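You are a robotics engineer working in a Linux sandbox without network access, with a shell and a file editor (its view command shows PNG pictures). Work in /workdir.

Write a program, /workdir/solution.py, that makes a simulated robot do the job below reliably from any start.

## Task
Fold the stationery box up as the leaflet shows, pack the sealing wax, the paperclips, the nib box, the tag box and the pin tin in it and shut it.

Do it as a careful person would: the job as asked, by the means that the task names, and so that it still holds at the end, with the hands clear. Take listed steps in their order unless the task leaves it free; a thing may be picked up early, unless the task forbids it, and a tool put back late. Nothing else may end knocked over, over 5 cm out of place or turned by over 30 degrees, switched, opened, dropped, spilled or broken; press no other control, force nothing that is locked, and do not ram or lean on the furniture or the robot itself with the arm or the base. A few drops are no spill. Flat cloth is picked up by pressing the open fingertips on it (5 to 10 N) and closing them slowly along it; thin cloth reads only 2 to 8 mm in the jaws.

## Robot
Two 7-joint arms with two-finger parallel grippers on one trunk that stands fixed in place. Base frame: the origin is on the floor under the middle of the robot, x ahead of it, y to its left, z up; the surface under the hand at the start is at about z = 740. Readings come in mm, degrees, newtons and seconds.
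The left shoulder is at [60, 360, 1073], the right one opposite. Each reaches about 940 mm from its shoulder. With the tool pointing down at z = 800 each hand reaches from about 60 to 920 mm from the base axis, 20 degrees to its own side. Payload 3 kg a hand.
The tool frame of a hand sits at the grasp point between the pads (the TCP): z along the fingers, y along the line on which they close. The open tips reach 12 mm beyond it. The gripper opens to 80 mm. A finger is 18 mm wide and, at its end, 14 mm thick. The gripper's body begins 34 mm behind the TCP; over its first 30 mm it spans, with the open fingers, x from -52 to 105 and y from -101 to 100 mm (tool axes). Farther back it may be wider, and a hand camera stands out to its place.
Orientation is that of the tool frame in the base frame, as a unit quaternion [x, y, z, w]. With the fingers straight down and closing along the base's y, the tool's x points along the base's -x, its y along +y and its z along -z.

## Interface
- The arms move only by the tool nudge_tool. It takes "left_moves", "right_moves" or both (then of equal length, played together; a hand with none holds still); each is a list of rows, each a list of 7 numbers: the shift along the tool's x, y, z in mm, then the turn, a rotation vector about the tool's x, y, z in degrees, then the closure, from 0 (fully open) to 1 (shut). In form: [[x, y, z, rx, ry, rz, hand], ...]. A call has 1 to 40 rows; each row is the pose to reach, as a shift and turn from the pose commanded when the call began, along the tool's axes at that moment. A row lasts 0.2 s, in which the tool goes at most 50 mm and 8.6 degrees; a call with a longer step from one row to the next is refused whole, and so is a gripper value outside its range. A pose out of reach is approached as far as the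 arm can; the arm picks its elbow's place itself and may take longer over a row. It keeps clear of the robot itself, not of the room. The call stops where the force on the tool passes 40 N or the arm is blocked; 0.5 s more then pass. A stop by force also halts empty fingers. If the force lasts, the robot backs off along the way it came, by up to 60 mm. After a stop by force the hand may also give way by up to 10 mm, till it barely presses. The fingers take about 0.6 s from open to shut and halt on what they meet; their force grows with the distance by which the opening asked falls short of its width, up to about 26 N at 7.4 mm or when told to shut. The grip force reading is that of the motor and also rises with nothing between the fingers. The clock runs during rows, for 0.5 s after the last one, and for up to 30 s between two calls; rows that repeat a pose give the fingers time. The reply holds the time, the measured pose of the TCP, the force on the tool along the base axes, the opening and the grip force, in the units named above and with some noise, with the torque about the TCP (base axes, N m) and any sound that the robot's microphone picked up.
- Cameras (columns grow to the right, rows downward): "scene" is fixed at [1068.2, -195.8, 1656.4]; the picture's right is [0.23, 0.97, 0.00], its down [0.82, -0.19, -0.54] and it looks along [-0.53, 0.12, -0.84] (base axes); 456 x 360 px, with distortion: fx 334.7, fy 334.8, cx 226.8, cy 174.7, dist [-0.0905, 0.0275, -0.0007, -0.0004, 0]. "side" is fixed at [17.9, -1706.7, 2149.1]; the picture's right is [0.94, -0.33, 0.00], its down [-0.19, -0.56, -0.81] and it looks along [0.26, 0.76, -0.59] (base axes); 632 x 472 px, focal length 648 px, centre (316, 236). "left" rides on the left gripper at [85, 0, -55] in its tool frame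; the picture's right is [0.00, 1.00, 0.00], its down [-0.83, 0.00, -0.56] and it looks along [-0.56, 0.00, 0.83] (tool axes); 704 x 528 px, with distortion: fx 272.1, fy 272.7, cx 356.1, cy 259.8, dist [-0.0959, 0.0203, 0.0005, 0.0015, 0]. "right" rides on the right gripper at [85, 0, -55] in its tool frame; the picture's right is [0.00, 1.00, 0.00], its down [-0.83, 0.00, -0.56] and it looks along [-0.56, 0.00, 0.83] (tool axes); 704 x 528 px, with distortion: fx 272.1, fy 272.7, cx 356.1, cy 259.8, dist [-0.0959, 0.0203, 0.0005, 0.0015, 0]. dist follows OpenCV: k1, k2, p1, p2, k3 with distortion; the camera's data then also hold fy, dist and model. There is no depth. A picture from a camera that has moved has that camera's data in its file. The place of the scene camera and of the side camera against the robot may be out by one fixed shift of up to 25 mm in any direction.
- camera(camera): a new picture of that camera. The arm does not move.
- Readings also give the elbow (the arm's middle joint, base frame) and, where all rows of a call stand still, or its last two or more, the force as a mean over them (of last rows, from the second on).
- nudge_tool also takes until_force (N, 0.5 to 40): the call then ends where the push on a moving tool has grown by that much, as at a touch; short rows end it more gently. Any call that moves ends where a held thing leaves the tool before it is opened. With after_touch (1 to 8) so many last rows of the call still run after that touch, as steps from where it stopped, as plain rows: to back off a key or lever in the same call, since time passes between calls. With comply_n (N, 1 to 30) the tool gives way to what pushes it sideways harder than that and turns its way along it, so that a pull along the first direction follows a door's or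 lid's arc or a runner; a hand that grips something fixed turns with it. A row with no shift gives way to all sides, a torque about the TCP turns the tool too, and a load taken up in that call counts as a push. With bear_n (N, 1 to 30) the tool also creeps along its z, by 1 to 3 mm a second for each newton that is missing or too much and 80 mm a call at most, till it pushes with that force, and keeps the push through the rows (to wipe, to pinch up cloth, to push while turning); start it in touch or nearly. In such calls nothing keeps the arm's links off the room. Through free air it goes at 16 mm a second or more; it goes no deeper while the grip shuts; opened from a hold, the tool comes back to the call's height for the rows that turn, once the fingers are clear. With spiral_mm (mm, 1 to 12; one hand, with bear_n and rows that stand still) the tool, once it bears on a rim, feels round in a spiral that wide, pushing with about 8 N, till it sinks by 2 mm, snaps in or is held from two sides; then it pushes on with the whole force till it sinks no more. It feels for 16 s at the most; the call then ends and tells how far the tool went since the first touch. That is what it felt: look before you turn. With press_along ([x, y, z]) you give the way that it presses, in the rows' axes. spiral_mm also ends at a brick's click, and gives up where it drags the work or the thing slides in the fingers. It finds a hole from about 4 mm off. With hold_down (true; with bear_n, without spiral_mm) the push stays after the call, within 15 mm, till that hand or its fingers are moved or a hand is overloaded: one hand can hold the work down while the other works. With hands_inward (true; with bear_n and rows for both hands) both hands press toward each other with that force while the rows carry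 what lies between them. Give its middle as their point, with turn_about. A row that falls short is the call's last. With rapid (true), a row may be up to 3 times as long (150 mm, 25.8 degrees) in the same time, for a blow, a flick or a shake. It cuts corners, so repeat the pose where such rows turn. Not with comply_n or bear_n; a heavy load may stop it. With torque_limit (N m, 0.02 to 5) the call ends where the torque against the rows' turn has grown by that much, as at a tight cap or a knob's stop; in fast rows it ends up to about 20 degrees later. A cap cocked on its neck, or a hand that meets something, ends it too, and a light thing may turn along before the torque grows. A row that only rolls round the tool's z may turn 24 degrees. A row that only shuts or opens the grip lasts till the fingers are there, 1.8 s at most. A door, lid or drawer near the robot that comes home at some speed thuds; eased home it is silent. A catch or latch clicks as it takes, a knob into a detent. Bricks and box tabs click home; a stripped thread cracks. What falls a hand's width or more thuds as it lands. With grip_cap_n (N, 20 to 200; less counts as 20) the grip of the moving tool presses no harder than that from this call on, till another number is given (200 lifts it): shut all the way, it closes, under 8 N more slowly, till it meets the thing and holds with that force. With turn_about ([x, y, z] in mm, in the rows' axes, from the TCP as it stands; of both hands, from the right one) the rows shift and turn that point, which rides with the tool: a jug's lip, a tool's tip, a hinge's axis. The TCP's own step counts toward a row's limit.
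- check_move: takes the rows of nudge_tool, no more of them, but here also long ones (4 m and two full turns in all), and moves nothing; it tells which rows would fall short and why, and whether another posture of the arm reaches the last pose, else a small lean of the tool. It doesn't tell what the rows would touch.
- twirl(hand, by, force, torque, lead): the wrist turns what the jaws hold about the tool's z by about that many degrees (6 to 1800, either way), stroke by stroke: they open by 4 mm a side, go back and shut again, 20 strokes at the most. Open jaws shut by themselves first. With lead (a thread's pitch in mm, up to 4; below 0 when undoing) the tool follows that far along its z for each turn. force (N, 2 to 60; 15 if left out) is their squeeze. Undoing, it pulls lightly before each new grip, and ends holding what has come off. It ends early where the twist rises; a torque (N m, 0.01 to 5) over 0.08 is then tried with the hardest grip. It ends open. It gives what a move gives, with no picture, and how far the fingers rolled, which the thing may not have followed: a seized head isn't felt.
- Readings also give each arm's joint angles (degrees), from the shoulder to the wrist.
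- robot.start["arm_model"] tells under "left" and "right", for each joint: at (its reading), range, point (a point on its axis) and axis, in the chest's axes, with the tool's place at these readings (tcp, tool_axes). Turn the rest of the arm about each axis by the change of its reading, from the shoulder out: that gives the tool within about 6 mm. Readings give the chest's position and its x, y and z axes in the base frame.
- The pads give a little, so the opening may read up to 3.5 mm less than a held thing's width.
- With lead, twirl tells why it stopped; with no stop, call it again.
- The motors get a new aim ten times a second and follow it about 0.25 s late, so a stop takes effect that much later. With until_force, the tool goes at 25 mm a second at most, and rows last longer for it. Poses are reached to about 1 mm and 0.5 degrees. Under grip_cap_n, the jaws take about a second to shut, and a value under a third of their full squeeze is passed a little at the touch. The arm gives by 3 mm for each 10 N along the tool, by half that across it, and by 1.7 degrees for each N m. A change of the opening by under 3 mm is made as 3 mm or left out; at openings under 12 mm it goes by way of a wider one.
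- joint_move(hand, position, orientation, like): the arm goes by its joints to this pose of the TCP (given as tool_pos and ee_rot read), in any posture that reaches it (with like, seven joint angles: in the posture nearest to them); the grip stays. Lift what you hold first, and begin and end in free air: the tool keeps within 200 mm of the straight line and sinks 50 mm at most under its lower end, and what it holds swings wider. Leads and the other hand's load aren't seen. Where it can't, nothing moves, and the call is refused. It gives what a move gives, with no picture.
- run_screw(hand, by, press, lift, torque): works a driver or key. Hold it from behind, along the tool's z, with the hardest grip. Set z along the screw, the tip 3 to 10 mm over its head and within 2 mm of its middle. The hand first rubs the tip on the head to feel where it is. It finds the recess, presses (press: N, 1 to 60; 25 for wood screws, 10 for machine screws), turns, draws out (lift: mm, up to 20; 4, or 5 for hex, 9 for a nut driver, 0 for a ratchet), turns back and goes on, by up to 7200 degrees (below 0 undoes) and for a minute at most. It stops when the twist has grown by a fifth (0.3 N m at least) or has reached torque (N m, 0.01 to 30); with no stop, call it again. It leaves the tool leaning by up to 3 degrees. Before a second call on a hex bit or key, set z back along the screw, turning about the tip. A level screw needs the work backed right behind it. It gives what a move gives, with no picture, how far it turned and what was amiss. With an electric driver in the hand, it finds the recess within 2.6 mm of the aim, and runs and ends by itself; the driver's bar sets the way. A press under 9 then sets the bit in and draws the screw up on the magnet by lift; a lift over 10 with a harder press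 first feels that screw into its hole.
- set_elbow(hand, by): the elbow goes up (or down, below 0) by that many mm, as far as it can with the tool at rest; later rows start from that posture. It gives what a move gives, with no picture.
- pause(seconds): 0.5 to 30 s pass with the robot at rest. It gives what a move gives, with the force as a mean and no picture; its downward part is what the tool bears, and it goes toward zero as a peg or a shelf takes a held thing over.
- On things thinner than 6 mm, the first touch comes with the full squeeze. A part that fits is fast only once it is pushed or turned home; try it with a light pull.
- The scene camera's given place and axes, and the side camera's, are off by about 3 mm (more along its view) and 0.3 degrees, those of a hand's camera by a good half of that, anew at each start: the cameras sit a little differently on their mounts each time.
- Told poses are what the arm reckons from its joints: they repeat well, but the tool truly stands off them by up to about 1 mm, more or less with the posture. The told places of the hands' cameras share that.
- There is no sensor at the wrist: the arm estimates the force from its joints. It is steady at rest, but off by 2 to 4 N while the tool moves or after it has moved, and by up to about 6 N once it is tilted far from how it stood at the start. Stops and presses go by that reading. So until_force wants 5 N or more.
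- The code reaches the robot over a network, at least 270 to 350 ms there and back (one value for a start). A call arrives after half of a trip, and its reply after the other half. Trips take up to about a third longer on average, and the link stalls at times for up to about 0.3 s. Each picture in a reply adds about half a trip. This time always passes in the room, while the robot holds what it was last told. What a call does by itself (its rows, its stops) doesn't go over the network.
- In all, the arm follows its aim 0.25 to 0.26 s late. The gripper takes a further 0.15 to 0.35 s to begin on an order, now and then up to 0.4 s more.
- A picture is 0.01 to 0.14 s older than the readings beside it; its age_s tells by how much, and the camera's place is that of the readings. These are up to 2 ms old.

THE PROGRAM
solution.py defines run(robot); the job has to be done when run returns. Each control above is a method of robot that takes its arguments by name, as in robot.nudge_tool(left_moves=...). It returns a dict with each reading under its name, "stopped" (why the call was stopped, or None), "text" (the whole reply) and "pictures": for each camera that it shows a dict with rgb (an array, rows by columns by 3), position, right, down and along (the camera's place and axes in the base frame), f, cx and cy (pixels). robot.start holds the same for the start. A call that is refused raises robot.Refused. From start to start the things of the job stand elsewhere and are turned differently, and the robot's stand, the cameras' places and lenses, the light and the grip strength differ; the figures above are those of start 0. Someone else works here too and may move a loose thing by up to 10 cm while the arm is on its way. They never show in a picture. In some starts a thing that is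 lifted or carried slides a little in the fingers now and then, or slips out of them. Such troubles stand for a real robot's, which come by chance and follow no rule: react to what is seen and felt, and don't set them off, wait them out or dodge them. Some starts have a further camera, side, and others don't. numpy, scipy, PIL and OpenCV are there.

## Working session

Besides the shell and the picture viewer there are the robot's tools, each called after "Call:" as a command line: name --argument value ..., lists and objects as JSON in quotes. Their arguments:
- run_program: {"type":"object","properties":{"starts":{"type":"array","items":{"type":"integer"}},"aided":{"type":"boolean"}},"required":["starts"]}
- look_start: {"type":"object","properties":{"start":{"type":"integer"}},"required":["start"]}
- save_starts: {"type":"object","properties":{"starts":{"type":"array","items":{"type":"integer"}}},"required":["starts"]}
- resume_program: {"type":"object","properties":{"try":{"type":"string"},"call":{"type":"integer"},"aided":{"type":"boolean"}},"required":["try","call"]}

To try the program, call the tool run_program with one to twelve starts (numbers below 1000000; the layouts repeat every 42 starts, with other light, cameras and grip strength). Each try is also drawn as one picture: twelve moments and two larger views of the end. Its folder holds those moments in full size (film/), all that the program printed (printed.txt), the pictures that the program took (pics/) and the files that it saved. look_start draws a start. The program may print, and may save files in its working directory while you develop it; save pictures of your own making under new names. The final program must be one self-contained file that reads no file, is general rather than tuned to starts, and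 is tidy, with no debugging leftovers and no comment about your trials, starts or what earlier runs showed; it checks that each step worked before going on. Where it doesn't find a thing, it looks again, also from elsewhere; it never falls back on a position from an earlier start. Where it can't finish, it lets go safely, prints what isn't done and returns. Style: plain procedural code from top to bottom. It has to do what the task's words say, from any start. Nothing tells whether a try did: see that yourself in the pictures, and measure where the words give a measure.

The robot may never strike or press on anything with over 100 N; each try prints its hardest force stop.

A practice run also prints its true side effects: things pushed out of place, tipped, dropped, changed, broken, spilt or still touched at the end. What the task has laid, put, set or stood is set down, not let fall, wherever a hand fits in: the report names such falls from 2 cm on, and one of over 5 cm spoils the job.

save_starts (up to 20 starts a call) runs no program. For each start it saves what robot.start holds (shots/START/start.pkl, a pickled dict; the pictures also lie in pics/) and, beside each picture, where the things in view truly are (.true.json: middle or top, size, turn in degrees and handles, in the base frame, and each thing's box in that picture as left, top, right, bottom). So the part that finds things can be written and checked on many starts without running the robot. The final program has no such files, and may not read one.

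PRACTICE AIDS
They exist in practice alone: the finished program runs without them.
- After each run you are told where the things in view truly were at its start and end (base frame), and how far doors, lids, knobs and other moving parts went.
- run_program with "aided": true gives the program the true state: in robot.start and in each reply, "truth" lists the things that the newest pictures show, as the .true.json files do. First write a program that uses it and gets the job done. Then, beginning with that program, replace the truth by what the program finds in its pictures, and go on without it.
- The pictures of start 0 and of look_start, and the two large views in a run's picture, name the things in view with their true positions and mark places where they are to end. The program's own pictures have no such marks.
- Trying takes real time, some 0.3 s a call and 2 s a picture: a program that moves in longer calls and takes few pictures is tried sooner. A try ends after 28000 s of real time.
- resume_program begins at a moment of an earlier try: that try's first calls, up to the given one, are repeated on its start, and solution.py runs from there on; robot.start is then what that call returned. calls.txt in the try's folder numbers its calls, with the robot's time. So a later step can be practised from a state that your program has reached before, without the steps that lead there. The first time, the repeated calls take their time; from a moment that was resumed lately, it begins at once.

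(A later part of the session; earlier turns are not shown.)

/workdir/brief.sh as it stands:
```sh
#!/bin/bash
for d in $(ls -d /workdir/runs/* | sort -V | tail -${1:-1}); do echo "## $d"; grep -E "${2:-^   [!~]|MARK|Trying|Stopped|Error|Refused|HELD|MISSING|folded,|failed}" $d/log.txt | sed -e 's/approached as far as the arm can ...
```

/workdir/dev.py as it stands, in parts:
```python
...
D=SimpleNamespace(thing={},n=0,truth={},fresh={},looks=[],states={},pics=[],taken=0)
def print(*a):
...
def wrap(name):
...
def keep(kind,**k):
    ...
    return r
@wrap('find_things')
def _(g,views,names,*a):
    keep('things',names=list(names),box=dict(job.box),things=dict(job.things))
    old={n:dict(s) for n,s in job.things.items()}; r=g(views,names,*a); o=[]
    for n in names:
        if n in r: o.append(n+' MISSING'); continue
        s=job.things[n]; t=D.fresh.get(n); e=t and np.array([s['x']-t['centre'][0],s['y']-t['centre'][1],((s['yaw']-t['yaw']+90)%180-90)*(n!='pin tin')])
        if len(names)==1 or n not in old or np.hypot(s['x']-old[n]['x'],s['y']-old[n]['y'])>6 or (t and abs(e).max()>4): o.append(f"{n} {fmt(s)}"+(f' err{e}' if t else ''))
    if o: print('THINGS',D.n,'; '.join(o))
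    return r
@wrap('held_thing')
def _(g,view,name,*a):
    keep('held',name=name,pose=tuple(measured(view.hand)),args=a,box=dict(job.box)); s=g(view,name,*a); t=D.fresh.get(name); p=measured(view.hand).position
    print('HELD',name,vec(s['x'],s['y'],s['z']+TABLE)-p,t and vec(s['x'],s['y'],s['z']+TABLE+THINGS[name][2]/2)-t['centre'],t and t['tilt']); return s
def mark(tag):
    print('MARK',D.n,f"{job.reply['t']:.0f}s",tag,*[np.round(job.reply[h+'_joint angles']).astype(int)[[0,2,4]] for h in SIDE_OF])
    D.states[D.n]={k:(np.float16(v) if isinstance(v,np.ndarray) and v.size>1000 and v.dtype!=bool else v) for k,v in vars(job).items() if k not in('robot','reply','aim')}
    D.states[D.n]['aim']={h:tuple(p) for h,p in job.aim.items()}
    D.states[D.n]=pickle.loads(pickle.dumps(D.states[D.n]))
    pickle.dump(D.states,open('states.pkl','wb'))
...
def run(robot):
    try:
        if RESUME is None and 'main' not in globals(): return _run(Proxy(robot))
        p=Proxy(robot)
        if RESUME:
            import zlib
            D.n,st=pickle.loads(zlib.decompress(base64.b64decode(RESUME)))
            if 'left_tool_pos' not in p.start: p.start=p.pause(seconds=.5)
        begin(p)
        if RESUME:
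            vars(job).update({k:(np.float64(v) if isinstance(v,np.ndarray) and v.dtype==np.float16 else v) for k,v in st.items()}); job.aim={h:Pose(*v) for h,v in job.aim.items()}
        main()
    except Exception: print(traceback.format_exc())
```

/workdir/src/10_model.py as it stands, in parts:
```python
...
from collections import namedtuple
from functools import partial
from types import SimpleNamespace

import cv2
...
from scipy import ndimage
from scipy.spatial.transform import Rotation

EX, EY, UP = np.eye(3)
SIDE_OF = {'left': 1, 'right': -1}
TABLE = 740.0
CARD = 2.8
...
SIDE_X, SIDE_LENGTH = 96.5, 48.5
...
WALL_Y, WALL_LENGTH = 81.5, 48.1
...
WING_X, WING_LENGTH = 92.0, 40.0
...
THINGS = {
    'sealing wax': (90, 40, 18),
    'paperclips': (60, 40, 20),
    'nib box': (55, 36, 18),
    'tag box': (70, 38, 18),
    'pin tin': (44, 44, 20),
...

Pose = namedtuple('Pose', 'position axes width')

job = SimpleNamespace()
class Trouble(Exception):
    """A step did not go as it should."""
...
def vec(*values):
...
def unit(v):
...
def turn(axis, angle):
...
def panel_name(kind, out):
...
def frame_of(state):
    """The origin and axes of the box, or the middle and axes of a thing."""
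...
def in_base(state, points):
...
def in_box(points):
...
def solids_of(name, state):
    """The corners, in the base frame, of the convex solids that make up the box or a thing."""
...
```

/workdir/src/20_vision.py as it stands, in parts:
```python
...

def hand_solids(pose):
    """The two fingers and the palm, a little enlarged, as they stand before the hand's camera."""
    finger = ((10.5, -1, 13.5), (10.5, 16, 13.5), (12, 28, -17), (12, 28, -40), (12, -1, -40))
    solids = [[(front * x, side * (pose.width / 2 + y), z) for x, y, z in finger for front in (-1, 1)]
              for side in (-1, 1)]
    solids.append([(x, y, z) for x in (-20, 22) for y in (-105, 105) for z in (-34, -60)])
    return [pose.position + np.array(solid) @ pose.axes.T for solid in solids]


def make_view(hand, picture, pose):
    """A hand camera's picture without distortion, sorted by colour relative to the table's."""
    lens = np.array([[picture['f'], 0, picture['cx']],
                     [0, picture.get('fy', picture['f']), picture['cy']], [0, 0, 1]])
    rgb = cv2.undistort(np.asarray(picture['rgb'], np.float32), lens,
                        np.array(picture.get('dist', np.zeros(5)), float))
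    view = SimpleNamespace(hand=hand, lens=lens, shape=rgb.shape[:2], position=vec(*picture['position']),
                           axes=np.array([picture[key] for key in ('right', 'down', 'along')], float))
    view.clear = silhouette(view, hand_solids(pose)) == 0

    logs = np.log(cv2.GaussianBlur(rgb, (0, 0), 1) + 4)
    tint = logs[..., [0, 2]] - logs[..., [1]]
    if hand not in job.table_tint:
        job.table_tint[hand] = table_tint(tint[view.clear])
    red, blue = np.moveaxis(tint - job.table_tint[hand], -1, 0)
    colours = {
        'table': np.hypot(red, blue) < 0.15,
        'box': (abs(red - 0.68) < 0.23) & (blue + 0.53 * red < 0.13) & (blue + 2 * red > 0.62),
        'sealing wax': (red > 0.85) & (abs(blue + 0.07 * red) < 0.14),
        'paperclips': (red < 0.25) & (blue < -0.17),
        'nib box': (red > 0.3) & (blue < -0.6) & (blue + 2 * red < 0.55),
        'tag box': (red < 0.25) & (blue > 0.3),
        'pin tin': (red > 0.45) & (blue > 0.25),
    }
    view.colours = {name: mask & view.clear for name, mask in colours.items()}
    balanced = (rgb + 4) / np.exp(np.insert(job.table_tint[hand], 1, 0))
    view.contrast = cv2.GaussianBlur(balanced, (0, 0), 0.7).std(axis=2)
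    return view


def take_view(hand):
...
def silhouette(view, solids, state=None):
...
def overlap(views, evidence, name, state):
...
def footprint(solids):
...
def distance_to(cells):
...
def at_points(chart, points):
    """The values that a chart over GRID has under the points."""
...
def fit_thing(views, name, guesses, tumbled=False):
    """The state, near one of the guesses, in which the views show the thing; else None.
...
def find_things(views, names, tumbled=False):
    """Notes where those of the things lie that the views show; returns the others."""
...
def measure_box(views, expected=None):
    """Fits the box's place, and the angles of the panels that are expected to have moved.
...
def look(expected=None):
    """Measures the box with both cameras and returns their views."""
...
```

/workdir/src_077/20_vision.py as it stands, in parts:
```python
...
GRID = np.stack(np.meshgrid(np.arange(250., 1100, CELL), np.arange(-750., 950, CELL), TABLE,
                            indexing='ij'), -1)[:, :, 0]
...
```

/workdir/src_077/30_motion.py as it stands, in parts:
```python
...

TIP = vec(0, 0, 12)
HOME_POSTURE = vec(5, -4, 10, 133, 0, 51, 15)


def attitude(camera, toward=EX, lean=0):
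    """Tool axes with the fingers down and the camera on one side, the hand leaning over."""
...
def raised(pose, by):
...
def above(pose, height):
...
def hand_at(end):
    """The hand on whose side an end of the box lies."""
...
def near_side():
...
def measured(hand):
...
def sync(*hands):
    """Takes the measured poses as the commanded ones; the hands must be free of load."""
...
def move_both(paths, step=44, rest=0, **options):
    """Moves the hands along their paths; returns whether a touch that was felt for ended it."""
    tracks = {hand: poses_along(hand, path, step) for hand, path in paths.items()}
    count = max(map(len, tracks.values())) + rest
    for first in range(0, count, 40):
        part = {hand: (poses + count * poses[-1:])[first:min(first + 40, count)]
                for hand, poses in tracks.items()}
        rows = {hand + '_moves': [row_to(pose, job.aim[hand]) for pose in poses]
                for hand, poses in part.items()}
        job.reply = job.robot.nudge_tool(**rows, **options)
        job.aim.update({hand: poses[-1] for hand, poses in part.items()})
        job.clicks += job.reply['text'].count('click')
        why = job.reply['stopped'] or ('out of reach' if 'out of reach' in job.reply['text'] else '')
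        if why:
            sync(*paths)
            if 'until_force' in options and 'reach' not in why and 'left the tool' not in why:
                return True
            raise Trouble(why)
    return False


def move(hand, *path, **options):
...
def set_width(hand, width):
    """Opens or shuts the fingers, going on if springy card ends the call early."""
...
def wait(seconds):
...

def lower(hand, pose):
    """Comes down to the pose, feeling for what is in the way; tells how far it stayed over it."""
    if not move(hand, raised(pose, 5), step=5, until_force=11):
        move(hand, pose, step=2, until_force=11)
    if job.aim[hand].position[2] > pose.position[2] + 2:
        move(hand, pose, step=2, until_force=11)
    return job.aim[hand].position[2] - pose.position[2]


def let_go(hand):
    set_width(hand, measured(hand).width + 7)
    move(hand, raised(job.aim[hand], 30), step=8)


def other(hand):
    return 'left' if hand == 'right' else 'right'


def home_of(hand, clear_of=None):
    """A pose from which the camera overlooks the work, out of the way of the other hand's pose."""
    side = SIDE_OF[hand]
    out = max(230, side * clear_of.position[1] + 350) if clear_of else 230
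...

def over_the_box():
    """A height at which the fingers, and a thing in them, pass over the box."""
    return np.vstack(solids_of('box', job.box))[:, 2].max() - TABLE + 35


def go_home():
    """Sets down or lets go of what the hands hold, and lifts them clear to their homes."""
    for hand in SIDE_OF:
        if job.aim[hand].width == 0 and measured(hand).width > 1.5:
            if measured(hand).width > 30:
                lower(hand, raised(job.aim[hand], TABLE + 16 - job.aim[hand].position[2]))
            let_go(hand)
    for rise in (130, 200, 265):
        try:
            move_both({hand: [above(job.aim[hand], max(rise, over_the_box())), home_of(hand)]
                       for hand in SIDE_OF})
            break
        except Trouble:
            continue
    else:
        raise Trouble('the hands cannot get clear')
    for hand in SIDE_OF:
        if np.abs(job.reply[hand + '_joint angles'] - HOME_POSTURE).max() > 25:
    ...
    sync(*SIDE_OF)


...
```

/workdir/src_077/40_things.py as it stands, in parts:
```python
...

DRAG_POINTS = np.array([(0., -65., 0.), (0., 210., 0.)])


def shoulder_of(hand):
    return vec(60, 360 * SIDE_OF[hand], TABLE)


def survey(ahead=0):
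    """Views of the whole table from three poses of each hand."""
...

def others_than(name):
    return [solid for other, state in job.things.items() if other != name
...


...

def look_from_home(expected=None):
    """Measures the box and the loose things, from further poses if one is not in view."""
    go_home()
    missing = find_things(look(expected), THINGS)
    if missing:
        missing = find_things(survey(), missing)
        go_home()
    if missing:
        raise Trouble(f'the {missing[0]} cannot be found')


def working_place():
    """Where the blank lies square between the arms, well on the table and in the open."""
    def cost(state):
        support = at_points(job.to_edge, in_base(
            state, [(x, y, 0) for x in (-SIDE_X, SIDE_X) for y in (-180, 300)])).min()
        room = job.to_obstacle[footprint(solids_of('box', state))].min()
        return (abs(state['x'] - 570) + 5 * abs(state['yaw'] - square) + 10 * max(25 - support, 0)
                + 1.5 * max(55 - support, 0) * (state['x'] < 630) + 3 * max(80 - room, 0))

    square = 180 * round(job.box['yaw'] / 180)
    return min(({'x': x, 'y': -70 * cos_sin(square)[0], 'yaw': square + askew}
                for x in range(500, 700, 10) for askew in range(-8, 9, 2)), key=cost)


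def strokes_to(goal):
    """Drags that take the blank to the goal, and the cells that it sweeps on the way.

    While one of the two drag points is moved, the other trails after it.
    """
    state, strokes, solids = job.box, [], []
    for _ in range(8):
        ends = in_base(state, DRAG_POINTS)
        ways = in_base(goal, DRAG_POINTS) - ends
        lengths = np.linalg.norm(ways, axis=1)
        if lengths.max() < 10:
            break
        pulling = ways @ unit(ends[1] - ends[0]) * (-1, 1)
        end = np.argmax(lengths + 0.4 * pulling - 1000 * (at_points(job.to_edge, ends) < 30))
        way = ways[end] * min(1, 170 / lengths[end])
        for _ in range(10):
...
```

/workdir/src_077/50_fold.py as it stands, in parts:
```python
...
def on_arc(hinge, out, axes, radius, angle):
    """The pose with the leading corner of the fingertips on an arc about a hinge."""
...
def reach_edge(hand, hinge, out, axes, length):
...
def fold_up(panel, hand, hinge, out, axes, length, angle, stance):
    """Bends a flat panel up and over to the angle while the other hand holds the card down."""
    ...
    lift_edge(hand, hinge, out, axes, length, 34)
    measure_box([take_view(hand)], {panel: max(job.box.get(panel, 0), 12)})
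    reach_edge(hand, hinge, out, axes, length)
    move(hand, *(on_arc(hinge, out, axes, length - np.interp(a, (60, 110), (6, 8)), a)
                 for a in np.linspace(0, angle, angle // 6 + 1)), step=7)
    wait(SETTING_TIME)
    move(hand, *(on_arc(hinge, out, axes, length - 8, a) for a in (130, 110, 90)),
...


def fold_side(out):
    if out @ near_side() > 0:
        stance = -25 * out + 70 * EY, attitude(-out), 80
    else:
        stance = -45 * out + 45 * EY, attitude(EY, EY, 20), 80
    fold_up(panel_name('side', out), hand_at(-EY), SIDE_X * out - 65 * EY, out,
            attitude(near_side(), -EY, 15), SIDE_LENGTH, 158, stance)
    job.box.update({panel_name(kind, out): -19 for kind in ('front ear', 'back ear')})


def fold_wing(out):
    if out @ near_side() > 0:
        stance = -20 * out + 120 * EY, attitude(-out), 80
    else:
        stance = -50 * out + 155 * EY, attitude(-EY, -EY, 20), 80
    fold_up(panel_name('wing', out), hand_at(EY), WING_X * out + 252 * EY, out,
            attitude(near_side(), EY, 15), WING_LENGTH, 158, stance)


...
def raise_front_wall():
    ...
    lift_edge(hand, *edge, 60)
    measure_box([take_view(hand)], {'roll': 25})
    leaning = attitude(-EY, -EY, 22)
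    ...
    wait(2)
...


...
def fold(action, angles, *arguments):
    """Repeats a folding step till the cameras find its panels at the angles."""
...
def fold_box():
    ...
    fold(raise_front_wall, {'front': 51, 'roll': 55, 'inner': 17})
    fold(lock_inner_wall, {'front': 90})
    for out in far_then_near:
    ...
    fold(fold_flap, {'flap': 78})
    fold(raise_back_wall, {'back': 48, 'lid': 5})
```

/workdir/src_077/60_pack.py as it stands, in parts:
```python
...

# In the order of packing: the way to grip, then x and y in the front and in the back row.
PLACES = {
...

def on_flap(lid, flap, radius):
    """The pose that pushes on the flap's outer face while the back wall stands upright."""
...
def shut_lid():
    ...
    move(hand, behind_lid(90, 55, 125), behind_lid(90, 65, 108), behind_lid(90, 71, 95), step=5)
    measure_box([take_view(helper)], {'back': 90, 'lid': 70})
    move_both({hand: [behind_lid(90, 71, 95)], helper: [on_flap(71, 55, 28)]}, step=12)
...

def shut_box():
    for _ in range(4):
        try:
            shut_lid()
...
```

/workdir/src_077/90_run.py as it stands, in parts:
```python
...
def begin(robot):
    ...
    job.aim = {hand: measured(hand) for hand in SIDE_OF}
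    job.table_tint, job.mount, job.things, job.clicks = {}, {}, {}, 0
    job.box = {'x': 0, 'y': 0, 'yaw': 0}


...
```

View /workdir/pics/m11.png

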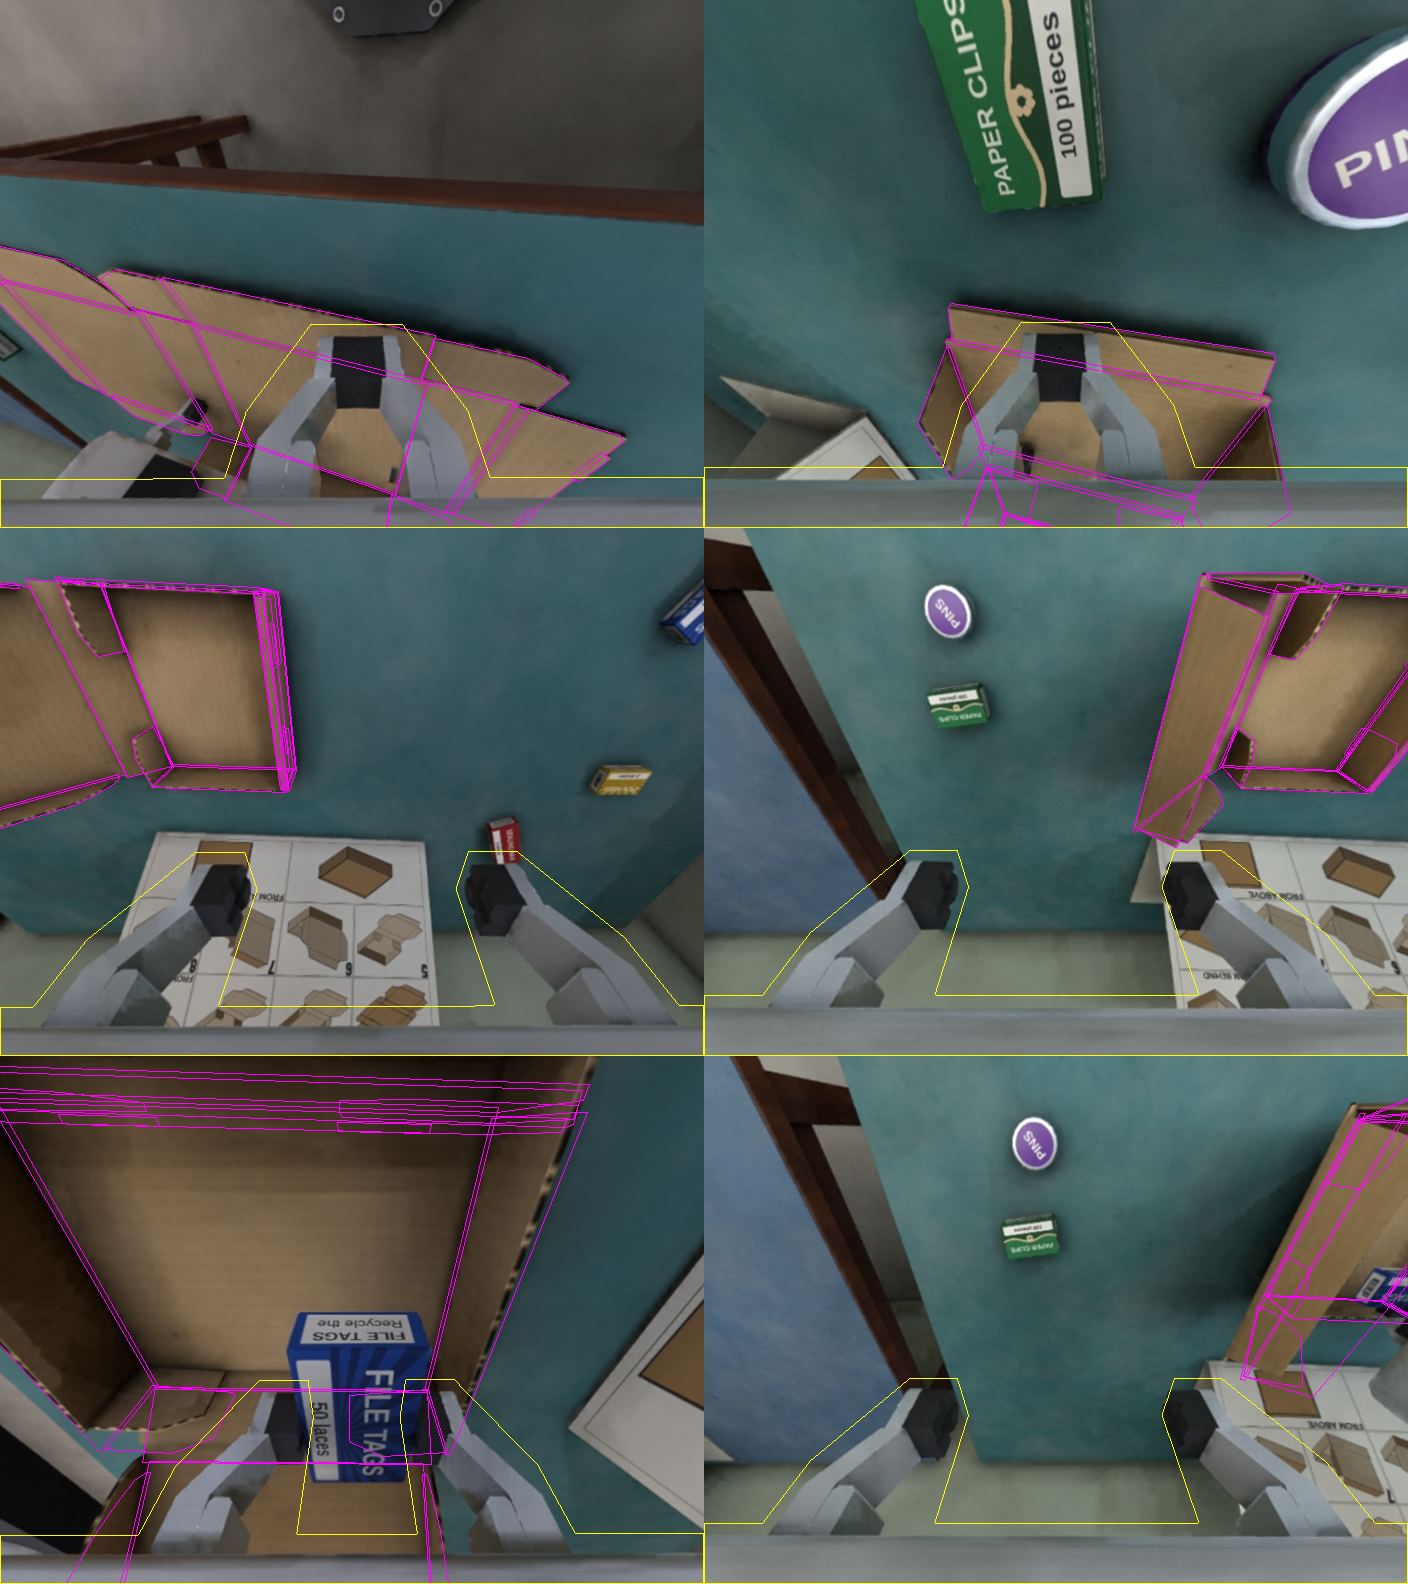

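```bash
cd /workdir && python3 - <<'E'
def sub(p,a,b,new):
    s=open(p).read(); i=s.index(a); j=s.index(b,i) if b else len(s); open(p,'w').write(s[:i]+new+s[j:])
def rep(p,a,b):
    s=open(p).read(); assert s.count(a)==1,(p,a,s.count(a)); open(p,'w').write(s.replace(a,b))
open('ed.py','w').write('''def sub(p,a,b,new):
    p='/workdir/'+p; s=open(p).read(); i=s.index(a); j=s.index(b,i) if b else len(s); open(p,'w').write(s[:i]+new+s[j:])
def rep(p,a,b):
    p='/workdir/'+p; s=open(p).read(); assert s.count(a)==1,(p,a,s.count(a)); open(p,'w').write(s.replace(a,b))
M,V,MO,T,B,F,P,R=['src/'+n+'.py' for n in '10_model 20_vision 30_motion 40_things 45_blank 50_fold 60_pack 90_run'.split()]
''')
from ed import *
rep(M,"from scipy.spatial.transform","from scipy.spatial import ConvexHull\nfrom scipy.spatial.transform")
rep(M,"Pose = namedtuple('Pose', 'position axes width')\n","""# The hand in its own axes: a finger's corners from its pad, and the spans of palm and camera.
FINGER = ((9, 0, 12), (9, 14, 12), (10.5, 23, -17), (10.5, 26, -36), (10.5, 0, -36))
BLOCKS = (((-21, 21), (-101, 101), (-36, -60)), ((-52, 105), (-30, 30), (-49, -80)))

Pose = namedtuple('Pose', 'position axes width')
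Grip = namedtuple('Grip', 'score room size pose')
""")
rep(M,"from functools import partial\n","from functools import partial\nfrom itertools import product\n")
s=open(M).read().rstrip('\n')
open(M,'w').write(s+'''


def hand_solids(pose):
    """The corners of the two fingers, the palm and the camera."""
    fingers = [[(front * x, side * (pose.width / 2 + y), z) for x, y, z in FINGER for front in (-1, 1)]
               for side in (-1, 1)]
    blocks = [list(product(*spans)) for spans in BLOCKS]
    return [pose.position + np.array(solid) @ pose.axes.T for solid in fingers + blocks]


def room_between(solids, obstacles):
    """How far the solids keep at least from the obstacles' hulls; below 0 if they overlap."""
    def beyond(one, another):
        planes = another.equations
        return (one.points @ planes[:, :3].T + planes[:, 3]).min(axis=0).max()

    return min(max(beyond(hull, obstacle), beyond(obstacle, hull))
               for hull in map(ConvexHull, solids) for obstacle in obstacles)

''')
sub(V,'def hand_solids','def make_view','')
rep(V,"view.clear = silhouette(view, hand_solids(pose)) == 0","view.clear = cv2.dilate(silhouette(view, hand_solids(pose)[:3]), None, iterations=7) == 0")

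rep(MO,"""            sync(*paths)
            if 'until_force' in options and 'reach' not in why and 'left the tool' not in why:
                return True
            raise Trouble(why)
""","""            sync(*paths)
            if 'as much as was asked' in why:
                return True
            wait(1)
            raise Trouble(why)
""")
sub(MO,'def lower','def other','''def lower(hand, pose):
    """Comes down to the pose, feeling for what is in the way; tells how far it stayed over it."""
    move(hand, raised(pose, 5), step=5, until_force=11)
    move(hand, pose, step=2, until_force=11)
    return job.aim[hand].position[2] - pose.position[2]


def let_go(hand):
    set_width(hand, measured(hand).width + 7)
    move(hand, raised(job.aim[hand], 30), step=8)


def release(hand):
    """Lets go of the card, or sets a thing down on what lies under it, if the hand holds either."""
    if job.aim[hand].width == 0 and measured(hand).width > 1.5:
        if measured(hand).width > 14:
            lower(hand, raised(job.aim[hand], TABLE + 16 - job.aim[hand].position[2]))
        let_go(hand)


''')
sub(MO,'def over_the_box','    for hand in SIDE_OF:\n        if np.abs','''def passing_height(start, end):
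    """A height at which the fingers, and a thing in them, pass over the box on this way."""
    corners = np.vstack(solids_of('box', job.box))
    gaps = np.linalg.norm((corners[:, None] - np.linspace(start, end, 20))[..., :2], axis=2)
    return corners[gaps.min(axis=1) < 125, 2].max(initial=TABLE + 20) - TABLE + 35


def go_home():
    """Empties the hands and lifts them clear to their homes; a hand far out comes in last."""
    for hand in SIDE_OF:
        release(hand)
    top = np.vstack(solids_of('box', job.box))[:, 2].max() - TABLE
    for rise in (max(130, top + 35), 230, 265):
        high = {hand: above(job.aim[hand], rise) for hand in SIDE_OF}
        try:
            move_both({hand: [pose] if abs(pose.position[1]) > 300 else [pose, home_of(hand)]
                       for hand, pose in high.items()})
            move_both({hand: [home_of(hand)] for hand in SIDE_OF})
            break
        except Trouble:
            continue
    else:
        raise Trouble('the hands cannot get clear')
''')

s=open(T).read()
blank=s[s.index('def working_place'):]
open(B,'w').write('''

# -------------------------------------------------------- placing the blank

DRAG_POINTS = np.array([(0., -65., 0.), (0., 210., 0.)])


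'''+blank)
rep(T,"DRAG_POINTS = np.array([(0., -65., 0.), (0., 210., 0.)])\n","EASY_REACH = 770\nTRAVEL_HEIGHT = 220\n")
rep(T,"""def shoulder_of(hand):
    return vec(60, 360 * SIDE_OF[hand], TABLE)
""","""def from_shoulder(hand, points):
    return (points - vec(60, 360 * SIDE_OF[hand], 0)) * vec(1, 1, 0)
""")
sub(T,'def others_than',None,'''def look_from_home(expected=None):
    """Measures the box and the loose things, from further poses if one is not in view."""
    go_home()
    missing = find_things(look(expected), [name for name in THINGS if name not in job.packed])
    if missing:
        missing = find_things(survey(), missing)
        go_home()
    if missing:
        raise Trouble(f'the {missing[0]} cannot be found')


def look_down(hand, name):
    """Measures, from two poses over the hand's place, how the thing and its neighbours lie."""
    spot, views = job.aim[hand].position, []
    for shift in (45, -45):
        position = vec(spot[0] + 40, spot[1] + SIDE_OF[hand] * shift, TABLE + TRAVEL_HEIGHT)
        position[0] -= max(np.linalg.norm(from_shoulder(hand, position)) - EASY_REACH + 20, 0)
        pose = Pose(position, attitude(-EX), 80)
        move_both({hand: [above(job.aim[hand], TRAVEL_HEIGHT), pose],
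                   other(hand): [home_of(other(hand), pose)]}, rest=1)
        views.append(take_view(hand))
    if abs(in_box(spot)[:2]).max() < 130:
        measure_box(views + [take_view(other(hand))])
    find_things(views, [neighbour for neighbour, state in job.things.items()
                        if np.linalg.norm((frame_of(state)[0] - spot)[:2]) < 130])
    if find_things(views, [name], tumbled=True):
        look_from_home()


def others_than(name):
    return [solids_of(neighbour, state)[0] for neighbour, state in job.things.items()
            if neighbour != name]


def obstacles_to(name):
    """The other things and the panels that stand up."""
    return [ConvexHull(solid) for solid in others_than(name) + solids_of('box', job.box)
            if solid[:, 2].max() > TABLE + 9]


def room_for_hand(pose, obstacles):
    """How far the hand keeps from the obstacles as it comes straight down to the pose."""
    return room_between([np.vstack([solid, solid + 150 * UP]) for solid in hand_solids(pose)], obstacles)


def reaching(hand, point, camera):
    """Tool axes for a point on the table: upright, or leaning back if the point is far off."""
    reach = from_shoulder(hand, point)
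    inward = -camera @ unit(reach)
    lean = max(np.linalg.norm(reach) - EASY_REACH, 0) / 3.3 / max(abs(inward), 0.1)
    return attitude(camera, camera, np.sign(inward) * min(lean, 22 if inward > 0 else 32))


def best_grip(hand, name, ways):
    """The best grip on a thing, with the fingers closing along one of those of its axes."""
    middle, thing_axes = frame_of(job.things[name])
    corners, obstacles = solids_of(name, job.things[name])[0], obstacles_to(name)
    if name == 'pin tin':
        cameras, shares = [turn(UP, angle) @ EX for angle in range(0, 360, 10)], [0]
    else:
        cameras = [sign * unit(np.cross(UP, thing_axes[:, way])) for way in ways for sign in (1, -1)
                   if abs(thing_axes[2, way]) < 0.8]
        shares = [0, 0.5, -0.5]
    grips = [Grip(-np.inf, -np.inf, 0, None)]
    for camera, share, spare in product(cameras, shares, (14, 7)):
        axes = reaching(hand, middle, camera)
        size, span = np.ptp(corners @ axes[:, 1]), np.ptp(corners @ camera)
        comfort = camera @ unit(vec(-1, SIDE_OF[hand], 0))
        if comfort < -0.26 or size > 66:
            continue
        tips = middle + share * (span - 28) * camera + (9 * abs(axes[2, 0]) - 5) * UP
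        pose = Pose(tips - axes @ TIP, axes, size + spare)
        room = room_for_hand(pose, obstacles)
        headroom = at_points(job.to_obstacle, np.vstack(hand_solids(pose))).min()
        score = (20 * min(room, 2) + 5 * min(room, 8) + min(headroom, 30) + 10 * comfort + 3 * spare
                 - 60 * abs(axes[2, 0]) - 50 * abs(share) - size / 4 - 40 * abs(thing_axes[2] @ (
                     np.round(thing_axes.T @ axes[:, 1]))))
        grips.append(Grip(score, room, size, pose))
    return max(grips, key=lambda grip: grip.score)


def is_level(name):
    return abs(frame_of(job.things[name])[1][2, 2]) > 0.99


def come_over(hand, pose):
    move_both({hand: [above(job.aim[hand], TRAVEL_HEIGHT), above(pose, TRAVEL_HEIGHT)],
               other(hand): [home_of(other(hand), pose)]})


def pick(hand, name, ways):
    """Comes down over the thing, looking at it on the way, and grips it."""
    grip = best_grip(hand, name, ways)
    come_over(hand, grip.pose._replace(width=80))
    for height in (55, 40):
        sync(hand)
        state = fit_thing([take_view(hand)], name, [job.things[name]])
        if not state or np.linalg.norm(frame_of(state)[0] - frame_of(job.things[name])[0]) > 12:
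            raise Trouble(f'the {name} has moved')
        job.things[name] = state
        grip = best_grip(hand, name, ways)
        move(hand, raised(grip.pose, height))
    if lower(hand, grip.pose) > 5:
        raise Trouble(f'a finger met something beside the {name}')
    if abs(set_width(hand, 0) + 1 - grip.size) > (4 if is_level(name) else grip.size - 14):
        set_width(hand, grip.pose.width)
        raise Trouble(f'the {name} is not square in the fingers')


def carry(hand, *path):
    move_both({hand: path, other(hand): [home_of(other(hand), path[-1])]}, step=36)
    sync(hand)
    check_load(hand)


def check_load(hand):
    if measured(hand).width < 14:
        raise Trouble('a thing has slipped from the fingers')


def put_aside(hand, name, busy):
    """Carries the thing low over the table to the nearest free place within easy reach."""
    radius = np.hypot(*THINGS[name][:2]) / 2
    reach = np.linalg.norm(from_shoulder(hand, GRID), axis=2)
    lacking = np.max([radius + 12 - distance_to(busy), radius + 20 - job.to_edge,
                      radius + 30 - distance_to(footprint(others_than(name))),
                      130 - job.to_obstacle, 380 - reach, reach + 40 - EASY_REACH,
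                      150 - SIDE_OF[hand] * GRID[..., 1], np.zeros(reach.shape)], axis=0)
    way = np.linalg.norm(GRID - frame_of(job.things[name])[0], axis=2)
    place = GRID.reshape(-1, 3)[np.argmin(50 * lacking + way)] + THINGS[name][2] / 2 * UP
    pick(hand, name, (0, 1, 2))
    start = job.aim[hand]
    end = start._replace(position=start.position + place - frame_of(job.things[name])[0])
    hanging = 0 if is_level(name) else 35
    height = passing_height(start.position, end.position) + hanging
    carry(hand, above(raised(start, 10), height), above(end, height), raised(end, 20 + hanging))
    lower(hand, end)
    let_go(hand)


def shove(hand, name):
    """Slides the thing under the fingertips to where it has more room, or tips it off its edge."""
    middle, axes = frame_of(job.things[name])
    corners, obstacles = solids_of(name, job.things[name])[0], obstacles_to(name)

    def gain(way):
        room = sum(min(room_between([corners + by * way], obstacles), 25) for by in (8, 16, 28))
        return room + 30 * abs(way @ axes[:, 2]) + 0.1 * at_points(job.to_edge, corners + 28 * way).min()

    way = max((turn(UP, angle) @ EX for angle in range(0, 360, 15)), key=gain)
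    top = vec(*middle[:2], corners[:, 2].max()) + TIP - 5 * way
    pose = max((Pose(top, attitude(camera), 0) for camera in (-EX, SIDE_OF[hand] * EY)),
               key=lambda pose: room_for_hand(pose, obstacles))
    come_over(hand, pose)
    move(hand, raised(pose, 35))
    lower(hand, raised(pose, middle[2] - corners[:, 2].max()))
    pressing = raised(job.aim[hand], -2.5)
    move(hand, pressing, pressing._replace(position=pressing.position + 35 * way), step=3,
         until_force=22)


def handle(hand, name, busy, packing=None):
    """Packs the thing, puts it aside or shoves it, whichever can be done; then looks at it."""
    middle, axes = frame_of(job.things[name])
    on_its_edge = abs(axes[2, 2]) < 0.3 and abs(in_box(middle)[:2]).max() > SIDE_X
    job.packed.discard(name)
    try:
        if packing:
            packing()
        elif best_grip(hand, name, (0, 1, 2)).room > -1 and not on_its_edge:
            put_aside(hand, name, busy)
        else:
            shove(hand, name)
    except Trouble as trouble:
        print(f'Trying again: {trouble}.')
        release(hand)
    look_down(hand, name)


def room_for_folding(state):
    """The cells that the card and the hands take up while a blank in that place is folded."""
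    flat = {key: state[key] for key in BOX_STEPS}
    lanes = [in_base(flat, [x * near_side() + y * EY for x, y in product(*spans)])
             for spans in (((-45, 45), (-310, 365)), ((45, 190), (-175, 365)))]
    return footprint(lanes) | (distance_to(footprint(solids_of('box', flat))) < 35)


def make_room(busy):
    """Puts aside the things that lie in the busy cells."""
    for _ in range(16):
        names = [name for name, state in job.things.items()
                 if (footprint(solids_of(name, state)) & busy).any()]
        if not names:
            return
        name = max(names, key=lambda name: abs(job.things[name]['y']))
        handle('left' if job.things[name]['y'] > 0 else 'right', name, busy)
    raise Trouble('there is no room to fold the box')
''')

sub(P,'# In the order of packing','def on_flap','''# In the order of packing: the thing's axis along which it is gripped, how far beyond the middle
# of the box it goes, and its y in the front row and in the back row.
PLACES = {
    'tag box': (1, 45, (-25, 29)),
    'pin tin': (1, 43, (-38, 42)),
    'sealing wax': (1, -37, (0, 4)),
    'nib box': (0, -36, (-43, 47)),
    'paperclips': (0, -34, (-41, 45)),
}


def toward_lid(name):
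    return in_box(frame_of(job.things[name])[0])[1]


def packing_plan():
    """The place for each thing. Things from behind the lid go in the front row."""
    rows = {}
    for pair in (('tag box', 'pin tin'), ('nib box', 'paperclips')):
        rows.update(zip(sorted(pair, key=toward_lid), (1, 0)))
    rows['sealing wax'] = rows['nib box']
    return {name: -x * near_side() + ys[rows[name]] * EY + (CARD + THINGS[name][2] / 2) * UP
            for name, (_, x, ys) in PLACES.items()}


def can_pack(hand, name):
    grip = best_grip(hand, name, PLACES[name][:1])
    return is_level(name) and grip.room > -1 and grip.pose.axes[2, 2] < -0.999


def pack(hand, name, place):
    """Brings the thing in over the hand's own end of the box and sets it down on the floor."""
    own_end = EY if hand == hand_at(EY) else -EY
    axes = frame_of(job.box)[1] @ attitude(near_side() if name == 'sealing wax' else own_end)
    obstacles = obstacles_to(name)
    pick(hand, name, PLACES[name][:1])
    start = job.aim[hand]
    load = (solids_of(name, job.things[name])[0] - start.position) @ start.axes @ axes.T
    positions = [in_base(job.box, place + by * EY) - load.mean(axis=0) for by in (0, -2, 2, -4, 4)]
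    end = Pose(max(positions, key=lambda at: min(room_between([at + load], obstacles), 3.5)), axes, 0)
    path = [above(end, 84)]
    if abs(in_box(start.position)[:2]).max() > SIDE_X:
        path.insert(0, end._replace(position=in_base(job.box, place * EX + 145 * own_end)))
    height = passing_height(start.position, path[0].position)
    carry(hand, above(start, height), above(path[0], height), path[-1])
    if lower(hand, end) > 15:
        raise Trouble(f'the {name} does not go down into its place')
    check_load(hand)
    let_go(hand)
    job.packed.add(name)


def is_packed(name, place):
    """Whether the thing was set down and lies at its place, clear of where wings and flap go."""
    corners = in_box(solids_of(name, job.things[name])[0])
    return (name in job.packed and is_level(name) and abs(corners.mean(axis=0) - place).max() < 7.5
            and abs(corners[:, 0]).max() < 89 and corners[:, 1].min() > -68)


def pack_things():
    plan = packing_plan()
    for _ in range(24):
        left = [name for name, place in plan.items() if not is_packed(name, place)]
        if not left:
            return
        inside = [name for name in left if abs(toward_lid(name)) < WALL_Y]
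        name = max(inside, key=lambda name: job.things[name]['z']) if inside else left[0]
        hand = hand_at((toward_lid(name) - WALL_Y) * EY)
        handle(hand, name, room_for_folding(job.box),
               can_pack(hand, name) and partial(pack, hand, name, plan[name]))
    raise Trouble(f'the {left[0]} is not in its place in the box')


''')
rep(P,"""def shut_box():
    for _ in range(4):""","""def shut_box():
    look_from_home()
    for _ in range(4):""")
rep(P,"measure_box([take_view(helper)], {'back': 90, 'lid': 70})","look({'back': 90, 'lid': 70})")

rep(F,"""    measure_box([take_view(hand)], {panel: max(job.box.get(panel, 0), 12)})
    reach_edge(hand, hinge, out, axes, length)
    move(hand, *(on_arc(hinge, out, axes, length - np.interp(a, (60, 110), (6, 8)), a)
                 for a in np.linspace(0, angle, angle // 6 + 1)), step=7)
""","""    look({panel: max(job.box.get(panel, 0), 10)})
    reach_edge(hand, hinge, out, axes, length)
    arc = [on_arc(hinge, out, axes, length - np.interp(a, (60, 110), (6, 8)), a)
           for a in np.linspace(2, angle, angle // 6 + 1)]
    move(hand, arc[0], step=3)
    move(hand, *arc[1:], step=7)
""")
rep(F,"""    if out @ near_side() > 0:
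        stance = -25 * out + 70 * EY, attitude(-out), 80
    else:
        stance = -45 * out + 45 * EY, attitude(EY, EY, 20), 80
    fold_up(panel_name('side', out), hand_at(-EY), SIDE_X * out - 65 * EY, out,
            attitude(near_side(), -EY, 15), SIDE_LENGTH, 158, stance)""","""    if out @ near_side() > 0:
        lean, stance = 18, (-25 * out + 70 * EY, attitude(-out), 80)
    else:
        lean, stance = 15, (-45 * out + 45 * EY, attitude(EY, EY, 20), 80)
    fold_up(panel_name('side', out), hand_at(-EY), SIDE_X * out - 66 * EY, out,
            attitude(near_side(), -EY, lean), SIDE_LENGTH, 158, stance)""")
rep(F,"""        stance = -20 * out + 120 * EY, attitude(-out), 80
    else:
        stance = -50 * out + 155 * EY, attitude(-EY, -EY, 20), 80
    fold_up(panel_name('wing', out), hand_at(EY), WING_X * out + 252 * EY, out,
            attitude(near_side(), EY, 15), WING_LENGTH, 158, stance)""","""        lean, stance = 18, (-20 * out + 120 * EY, attitude(-out), 80)
    else:
        lean, stance = 15, (-50 * out + 155 * EY, attitude(-EY, -EY, 20), 80)
    fold_up(panel_name('wing', out), hand_at(EY), WING_X * out + 254 * EY, out,
            attitude(near_side(), EY, lean), WING_LENGTH, 158, stance)""")
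rep(F,"measure_box([take_view(hand)], {'roll': 25})","look({'roll': 18})")
rep(F,"fold(lock_inner_wall, {'front': 90})","fold(lock_inner_wall, {'front': 90, 'roll': 80, 'inner': 99})")
rep(F,"{'back': 48, 'lid': 5}","{'back': 42, 'lid': 6}")
rep(R,"""job.table_tint, job.mount, job.things, job.clicks = {}, {}, {}, 0
    job.box = {'x': 0, 'y': 0, 'yaw': 0}
""","""job.table_tint, job.mount, job.things, job.packed, job.clicks = {}, {}, {}, set(), 0
    job.box = dict.fromkeys(BOX_STEPS, 0)
    move_both({hand: [job.aim[hand]] for hand in SIDE_OF}, grip_cap_n=GRIP_FORCE)
""")
rep(MO,"TIP = vec(0, 0, 12)\n","TIP = vec(0, 0, 12)\nGRIP_FORCE = 25\n")
sub('dev.py',"@wrap('held_thing')","def mark",'''@wrap('look_down')
def _(g,*a,**k):
    r=g(*a,**k); mark('down'); return r
for _n in ('pack','put_aside','shove'):
    @wrap(_n)
    def _(g,hand,name,*a,_n=_n):
        print('DO',D.n,_n,hand,name,in_box(frame_of(job.things[name])[0])); return g(hand,name,*a)
''')
sub('dev.py',"@wrap('find_things')","@wrap('look_down')",'''@wrap('find_things')
def _(g,views,names,tumbled=False):
    keep('things',names=list(names),box=dict(job.box),things=dict(job.things),tumbled=tumbled)
    old={n:dict(s) for n,s in job.things.items()}; t0=time.process_time(); r=g(views,names,tumbled); o=[]
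    for n in names:
        if n in r: o.append(n+' MISSING'); continue
        s=job.things[n]; t=D.fresh.get(n); c,A=frame_of(s); tilt=np.degrees(np.arccos(min(abs(A[2,2]),1)))
        e=t and np.array([*(c-t['centre']),tilt-min(t['tilt'],180-t['tilt'])])
        if tumbled or n not in old or np.hypot(s['x']-old[n]['x'],s['y']-old[n]['y'])>6 or (t and abs(e).max()>4): o.append(f"{n} {in_box(c)} yaw{(s['yaw']-job.box['yaw'])%180:.0f} tilt{tilt:.0f}"+(f' err{e}' if t else ''))
    if o: print('SEEN' if tumbled else 'THINGS',D.n,'; '.join(o),f'{time.process_time()-t0:.1f}s')
    return r
''')
rep('dev.py',"            if 'left_tool_pos' not in p.start: p.start=p.pause(seconds=.5)\n","            if 'left_tool_pos' not in p.start: p.start=p.pause(seconds=.5)\n            for n_,s_ in st['things'].items(): s_['z']=max(s_['z'],THINGS[n_][2]/2)\n")
E
grep -h "as much as" runs/078_start8/log.txt | head -1; grep -h "out of reach" runs/07*/log.txt | head -2
cat > m_pack.py <<'E'
def main():
    look_from_home(); pack_things(); shut_box()
E
./build.py main=m_pack.py from=077_start38:306
```

```text
   ! 72 ["stopped in row 5 (right hand): the force on the tool changed by as much as was asked; the commanded pose now lies on the row's line, as far along as the tool got"]
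   ! 93 ['left hand out of reach, approached as far as the arm can: row 19 (row 19: the arm would meet the other arm; short by 8.0 mm and 5.0 degrees)']
Trying again: out of reach.
```

Call:
resume_program --try "077_start38" --call 306 --aided true

```text
start 38: the program ran to its end; ended at 1158 s after 207 calls; force stops 0; side effects: none; picture: runs/081_start38/film.png
truly, at the start (base frame, mm): stationery box middle [559.0, 320.0, 741.0], turned 170.0 degrees; sealing wax middle [617.0, -61.0, 749.0], turned 21.0 degrees; stationery box inside top [558.0, 319.0, 743.0], turned 170.0 degrees; paperclips middle [460.0, -64.0, 750.0], turned -83.0 degrees; nib box middle [658.0, 584.0, 749.0], turned -90.0 degrees; tag box middle [456.0, 565.0, 749.0], turned -29.0 degrees; pin tin middle [483.0, -297.0, 750.0], turned -143.0 degrees; stationery box lid flap middle [505.0, 23.0, 741.0], turned to 0.0 degrees (shut 90.0, open 0.0); stationery box right side middle [440.0, 342.0, 741.0], turned to 0.0 degrees (shut 90.0, open 0.0); stationery box lid middle [522.0, 117.0, 741.0], turned to 0.0 degrees (shut 90.0, open 0.0); stationery box right back ear middle [421.0, 238.0, 741.0], turned to 0.0 degrees (shut 90.0, open 0.0); stationery box left lid wing middle [630.0, 94.0, 741.0], turned to 0.0 degrees (shut 90.0, open 0.0); stationery box right front ear middle [459.0, 447.0, 741.0], turned to -0.0 degrees (shut 90.0, open 0.0); stationery box right lid wing middle [413.0, 134.0, 741.0], turned to 0.0 degrees (shut 90.0, open 0.0); stationery box back wall middle [540.0, 216.0, 741.0], turned to -0.0 degrees (shut 90.0, open 0.0); stationery box front wall middle [578.0, 424.0, 741.0], turned to -0.0 degrees (shut 90.0, open 0.0)
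truly, at the end (base frame, mm): stationery box middle [546.0, 71.0, 741.0], turned 178.0 degrees; sealing wax middle [507.0, 70.0, 752.0], turned -2.0 degrees; stationery box inside top [546.0, 69.0, 743.0], turned 178.0 degrees; paperclips middle [513.0, 115.0, 753.0], turned -2.0 degrees; nib box middle [508.0, 25.0, 752.0], turned 178.0 degrees; tag box middle [588.0, 40.0, 752.0], turned -92.0 degrees; pin tin middle [589.0, 111.0, 753.0], turned -109.0 degrees; stationery box wall top middle [549.0, 149.0, 790.0], turned to 78.9 degrees (shut 90.0, open 0.0); stationery box lid flap middle [549.0, 141.0, 770.0], turned to 87.1 degrees (shut 90.0, open 0.0); stationery box front wall middle [549.0, 153.0, 766.0], turned to 89.5 degrees (shut 90.0, open 0.0); stationery box inner wall middle [549.0, 146.0, 767.0], turned to 100.1 degrees (shut 90.0, open 0.0); stationery box right front ear middle [482.0, 152.0, 766.0], turned to 89.6 degrees (shut 90.0, open 0.0); stationery box left front ear middle [616.0, 147.0, 766.0], turned to 89.6 degrees (shut 90.0, open 0.0); stationery box lid middle [546.0, 64.0, 790.0], turned to 92.6 degrees (shut 90.0, open 0.0); stationery box right lid wing middle [454.0, 70.0, 771.0], turned to 89.2 degrees (shut 90.0, open 0.0); stationery box right side middle [450.0, 74.0, 766.0], turned to 89.7 degrees (shut 90.0, open 0.0)
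truly, parts that move: stationery box lid flap turns from 90 (shut) to 0 (open) degrees: 0 at the start, 0 to 134.8 on the way, 87.1 at the end; stationery box right side turns from 90 (shut) to 0 (open) degrees: 0 at the start, 0 to 149.8 on the way, 89.7 at the end; stationery box lid turns from 90 (shut) to 0 (open) degrees: 0 at the start, 0 to 92.6 on the way, 92.6 at the end; stationery box right back ear turns from 90 (shut) to 0 (open) degrees: 0 at the start, -41.5 to 147.3 on the way, 86.3 at the end; stationery box left lid wing turns from 90 (shut) to 0 (open) degrees: 0 at the start, 0 to 157.4 on the way, 92.6 at the end; stationery box right front ear turns from 90 (shut) to 0 (open) degrees: -0 at the start, -36.8 to 147.4 on the way, 89.6 at the end; stationery box right lid wing turns from 90 (shut) to 0 (open) degrees: 0 at the start, 0 to 151.9 on the way, 89.2 at the end; stationery box back wall turns from 90 (shut) to 0 (open) degrees: -0 at the start, -0.7 to 90.6 on the way, 87.4 at the end
```

```bash
cd /workdir && ./brief.sh 1 '^   [!~]|^DO|^SEEN|^LOOK|Trying|Error|Trouble|MISSING|File'
```

```text
## /workdir/runs/081_start38
LOOK 311 544.0 53.6 177.9 ERR -2.1 -16.7 -0.1 0.2s
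DO 311 pack left tag box [109.4 -508.1 9.0]
LOOK 329 543.9 69.4 177.5 ERR -1.8 -0.8 0.1 0.2s
SEEN 329 tag box [-46.3 44.1 11.8] yaw90 tilt0 err[-0.7 -0.6 -0.2 0.0] 0.4s
DO 329 pack left tag box [-46.3 44.1 11.8]
LOOK 347 544.2 69.4 177.6 ERR -1.5 -0.9 0.2 0.2s
SEEN 347 tag box [-43.6 28.8 11.8] yaw89 tilt0 err[-1.4 -0.2 -0.2 0.0] 0.4s
DO 347 pack right pin tin [62.3 407.9 10.0]
LOOK 365 544.8 69.0 177.5 ERR -1.2 -1.4 0.2 0.2s
SEEN 365 pin tin [-44.5 -37.4 6.2] yaw24 tilt13 err[1.9 -0.6 -6.8 12.9] 0.8s
DO 365 shove left pin tin [-44.5 -37.4 6.2]
   ! 368 ["stopped in row 9 (left hand): the force on the tool changed by as much as was asked
   ! 369 ["stopped in row 4 (left hand): the force on the tool changed by as much as was asked
   ~ 370 pin tin free [557.0 114.0 13.0 0.0] was [589.0 105.0 13.0 0.0]
LOOK 375 542.5 70.7 177.3 ERR -3.4 0.3 0.0 0.2s
SEEN 375 pin tin [-11.4 -44.5 7.4] yaw6 tilt5 err[-0.0 -0.4 -5.6 5.0] 0.7s
DO 375 pack left pin tin [-11.4 -44.5 7.4]
LOOK 393 542.3 71.8 177.4 ERR -3.6 1.4 0.1 0.2s
SEEN 393 pin tin [-44.1 -39.8 7.7] yaw17 tilt9 err[0.2 -0.5 -5.3 8.5] 0.7s
DO 393 shove left pin tin [-44.1 -39.8 7.7]
   ! 396 ["stopped in row 9 (left hand): the force on the tool changed by as much as was asked
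   ! 397 ["stopped in row 4 (left hand): the force on the tool changed by as much as was asked
   ~ 398 pin tin free [554.0 110.0 13.0 0.0] was [588.0 110.0 13.0 0.0]
LOOK 403 543.1 71.8 177.5 ERR -2.8 1.4 0.2 0.2s
SEEN 403 pin tin [-8.5 -38.7 7.4] yaw24 tilt7 err[0.3 0.0 -5.6 7.0] 0.6s
DO 403 pack left pin tin [-8.5 -38.7 7.4]
LOOK 421 542.8 71.6 177.4 ERR -3.1 1.3 0.1 0.2s
SEEN 421 pin tin [-44.4 -40.6 6.8] yaw158 tilt7 err[0.0 -0.8 -6.2 7.1] 0.6s
DO 421 pack left sealing wax [-211.3 -402.9 9.0]
LOOK 439 545.2 69.4 177.5 ERR -0.5 -0.8 0.1 0.2s
SEEN 439 sealing wax [40.0 1.6 11.8] yaw180 tilt0 err[-1.8 -0.5 -0.2 0.0] 0.6s
DO 439 pack left nib box [-88.0 -518.3 9.0]
LOOK 457 545.1 69.5 177.5 ERR -0.8 -0.6 -0.0 0.2s
SEEN 457 nib box [36.2 45.3 11.8] yaw180 tilt0 err[-1.0 0.8 -0.2 0.0] 0.5s
DO 457 pack right paperclips [-28.2 414.1 10.0]
LOOK 475 546.1 69.7 177.5 ERR -0.0 -0.4 0.0 0.2s
SEEN 475 paperclips [35.8 -42.5 12.8] yaw0 tilt0 err[-0.9 -1.3 -0.2 0.0] 0.6s
LOOK 480 543.7 52.1 178.0 ERR -2.9 -18.2 -0.0 0.2s
LOOK 483 545.6 70.6 177.6 ERR -0.7 0.4 -0.0 0.2s
Trying again: the box has moved.
LOOK 488 544.2 70.6 177.9 back=25 lid=22 ERR -2.4 0.3 -0.1 lid=16 0.5s
LOOK 491 545.1 70.7 177.6 ERR -1.3 0.5 -0.0 0.2s
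LOOK 501 545.6 70.3 178.2 back=84 lid=67 ERR -0.6 -0.8 0.4 back=-6 lid=-4 0.5s
LOOK 513 544.4 70.3 178.1 back=87 lid=90 ERR -1.8 -0.5 0.0 lid=-3 0.4s
```

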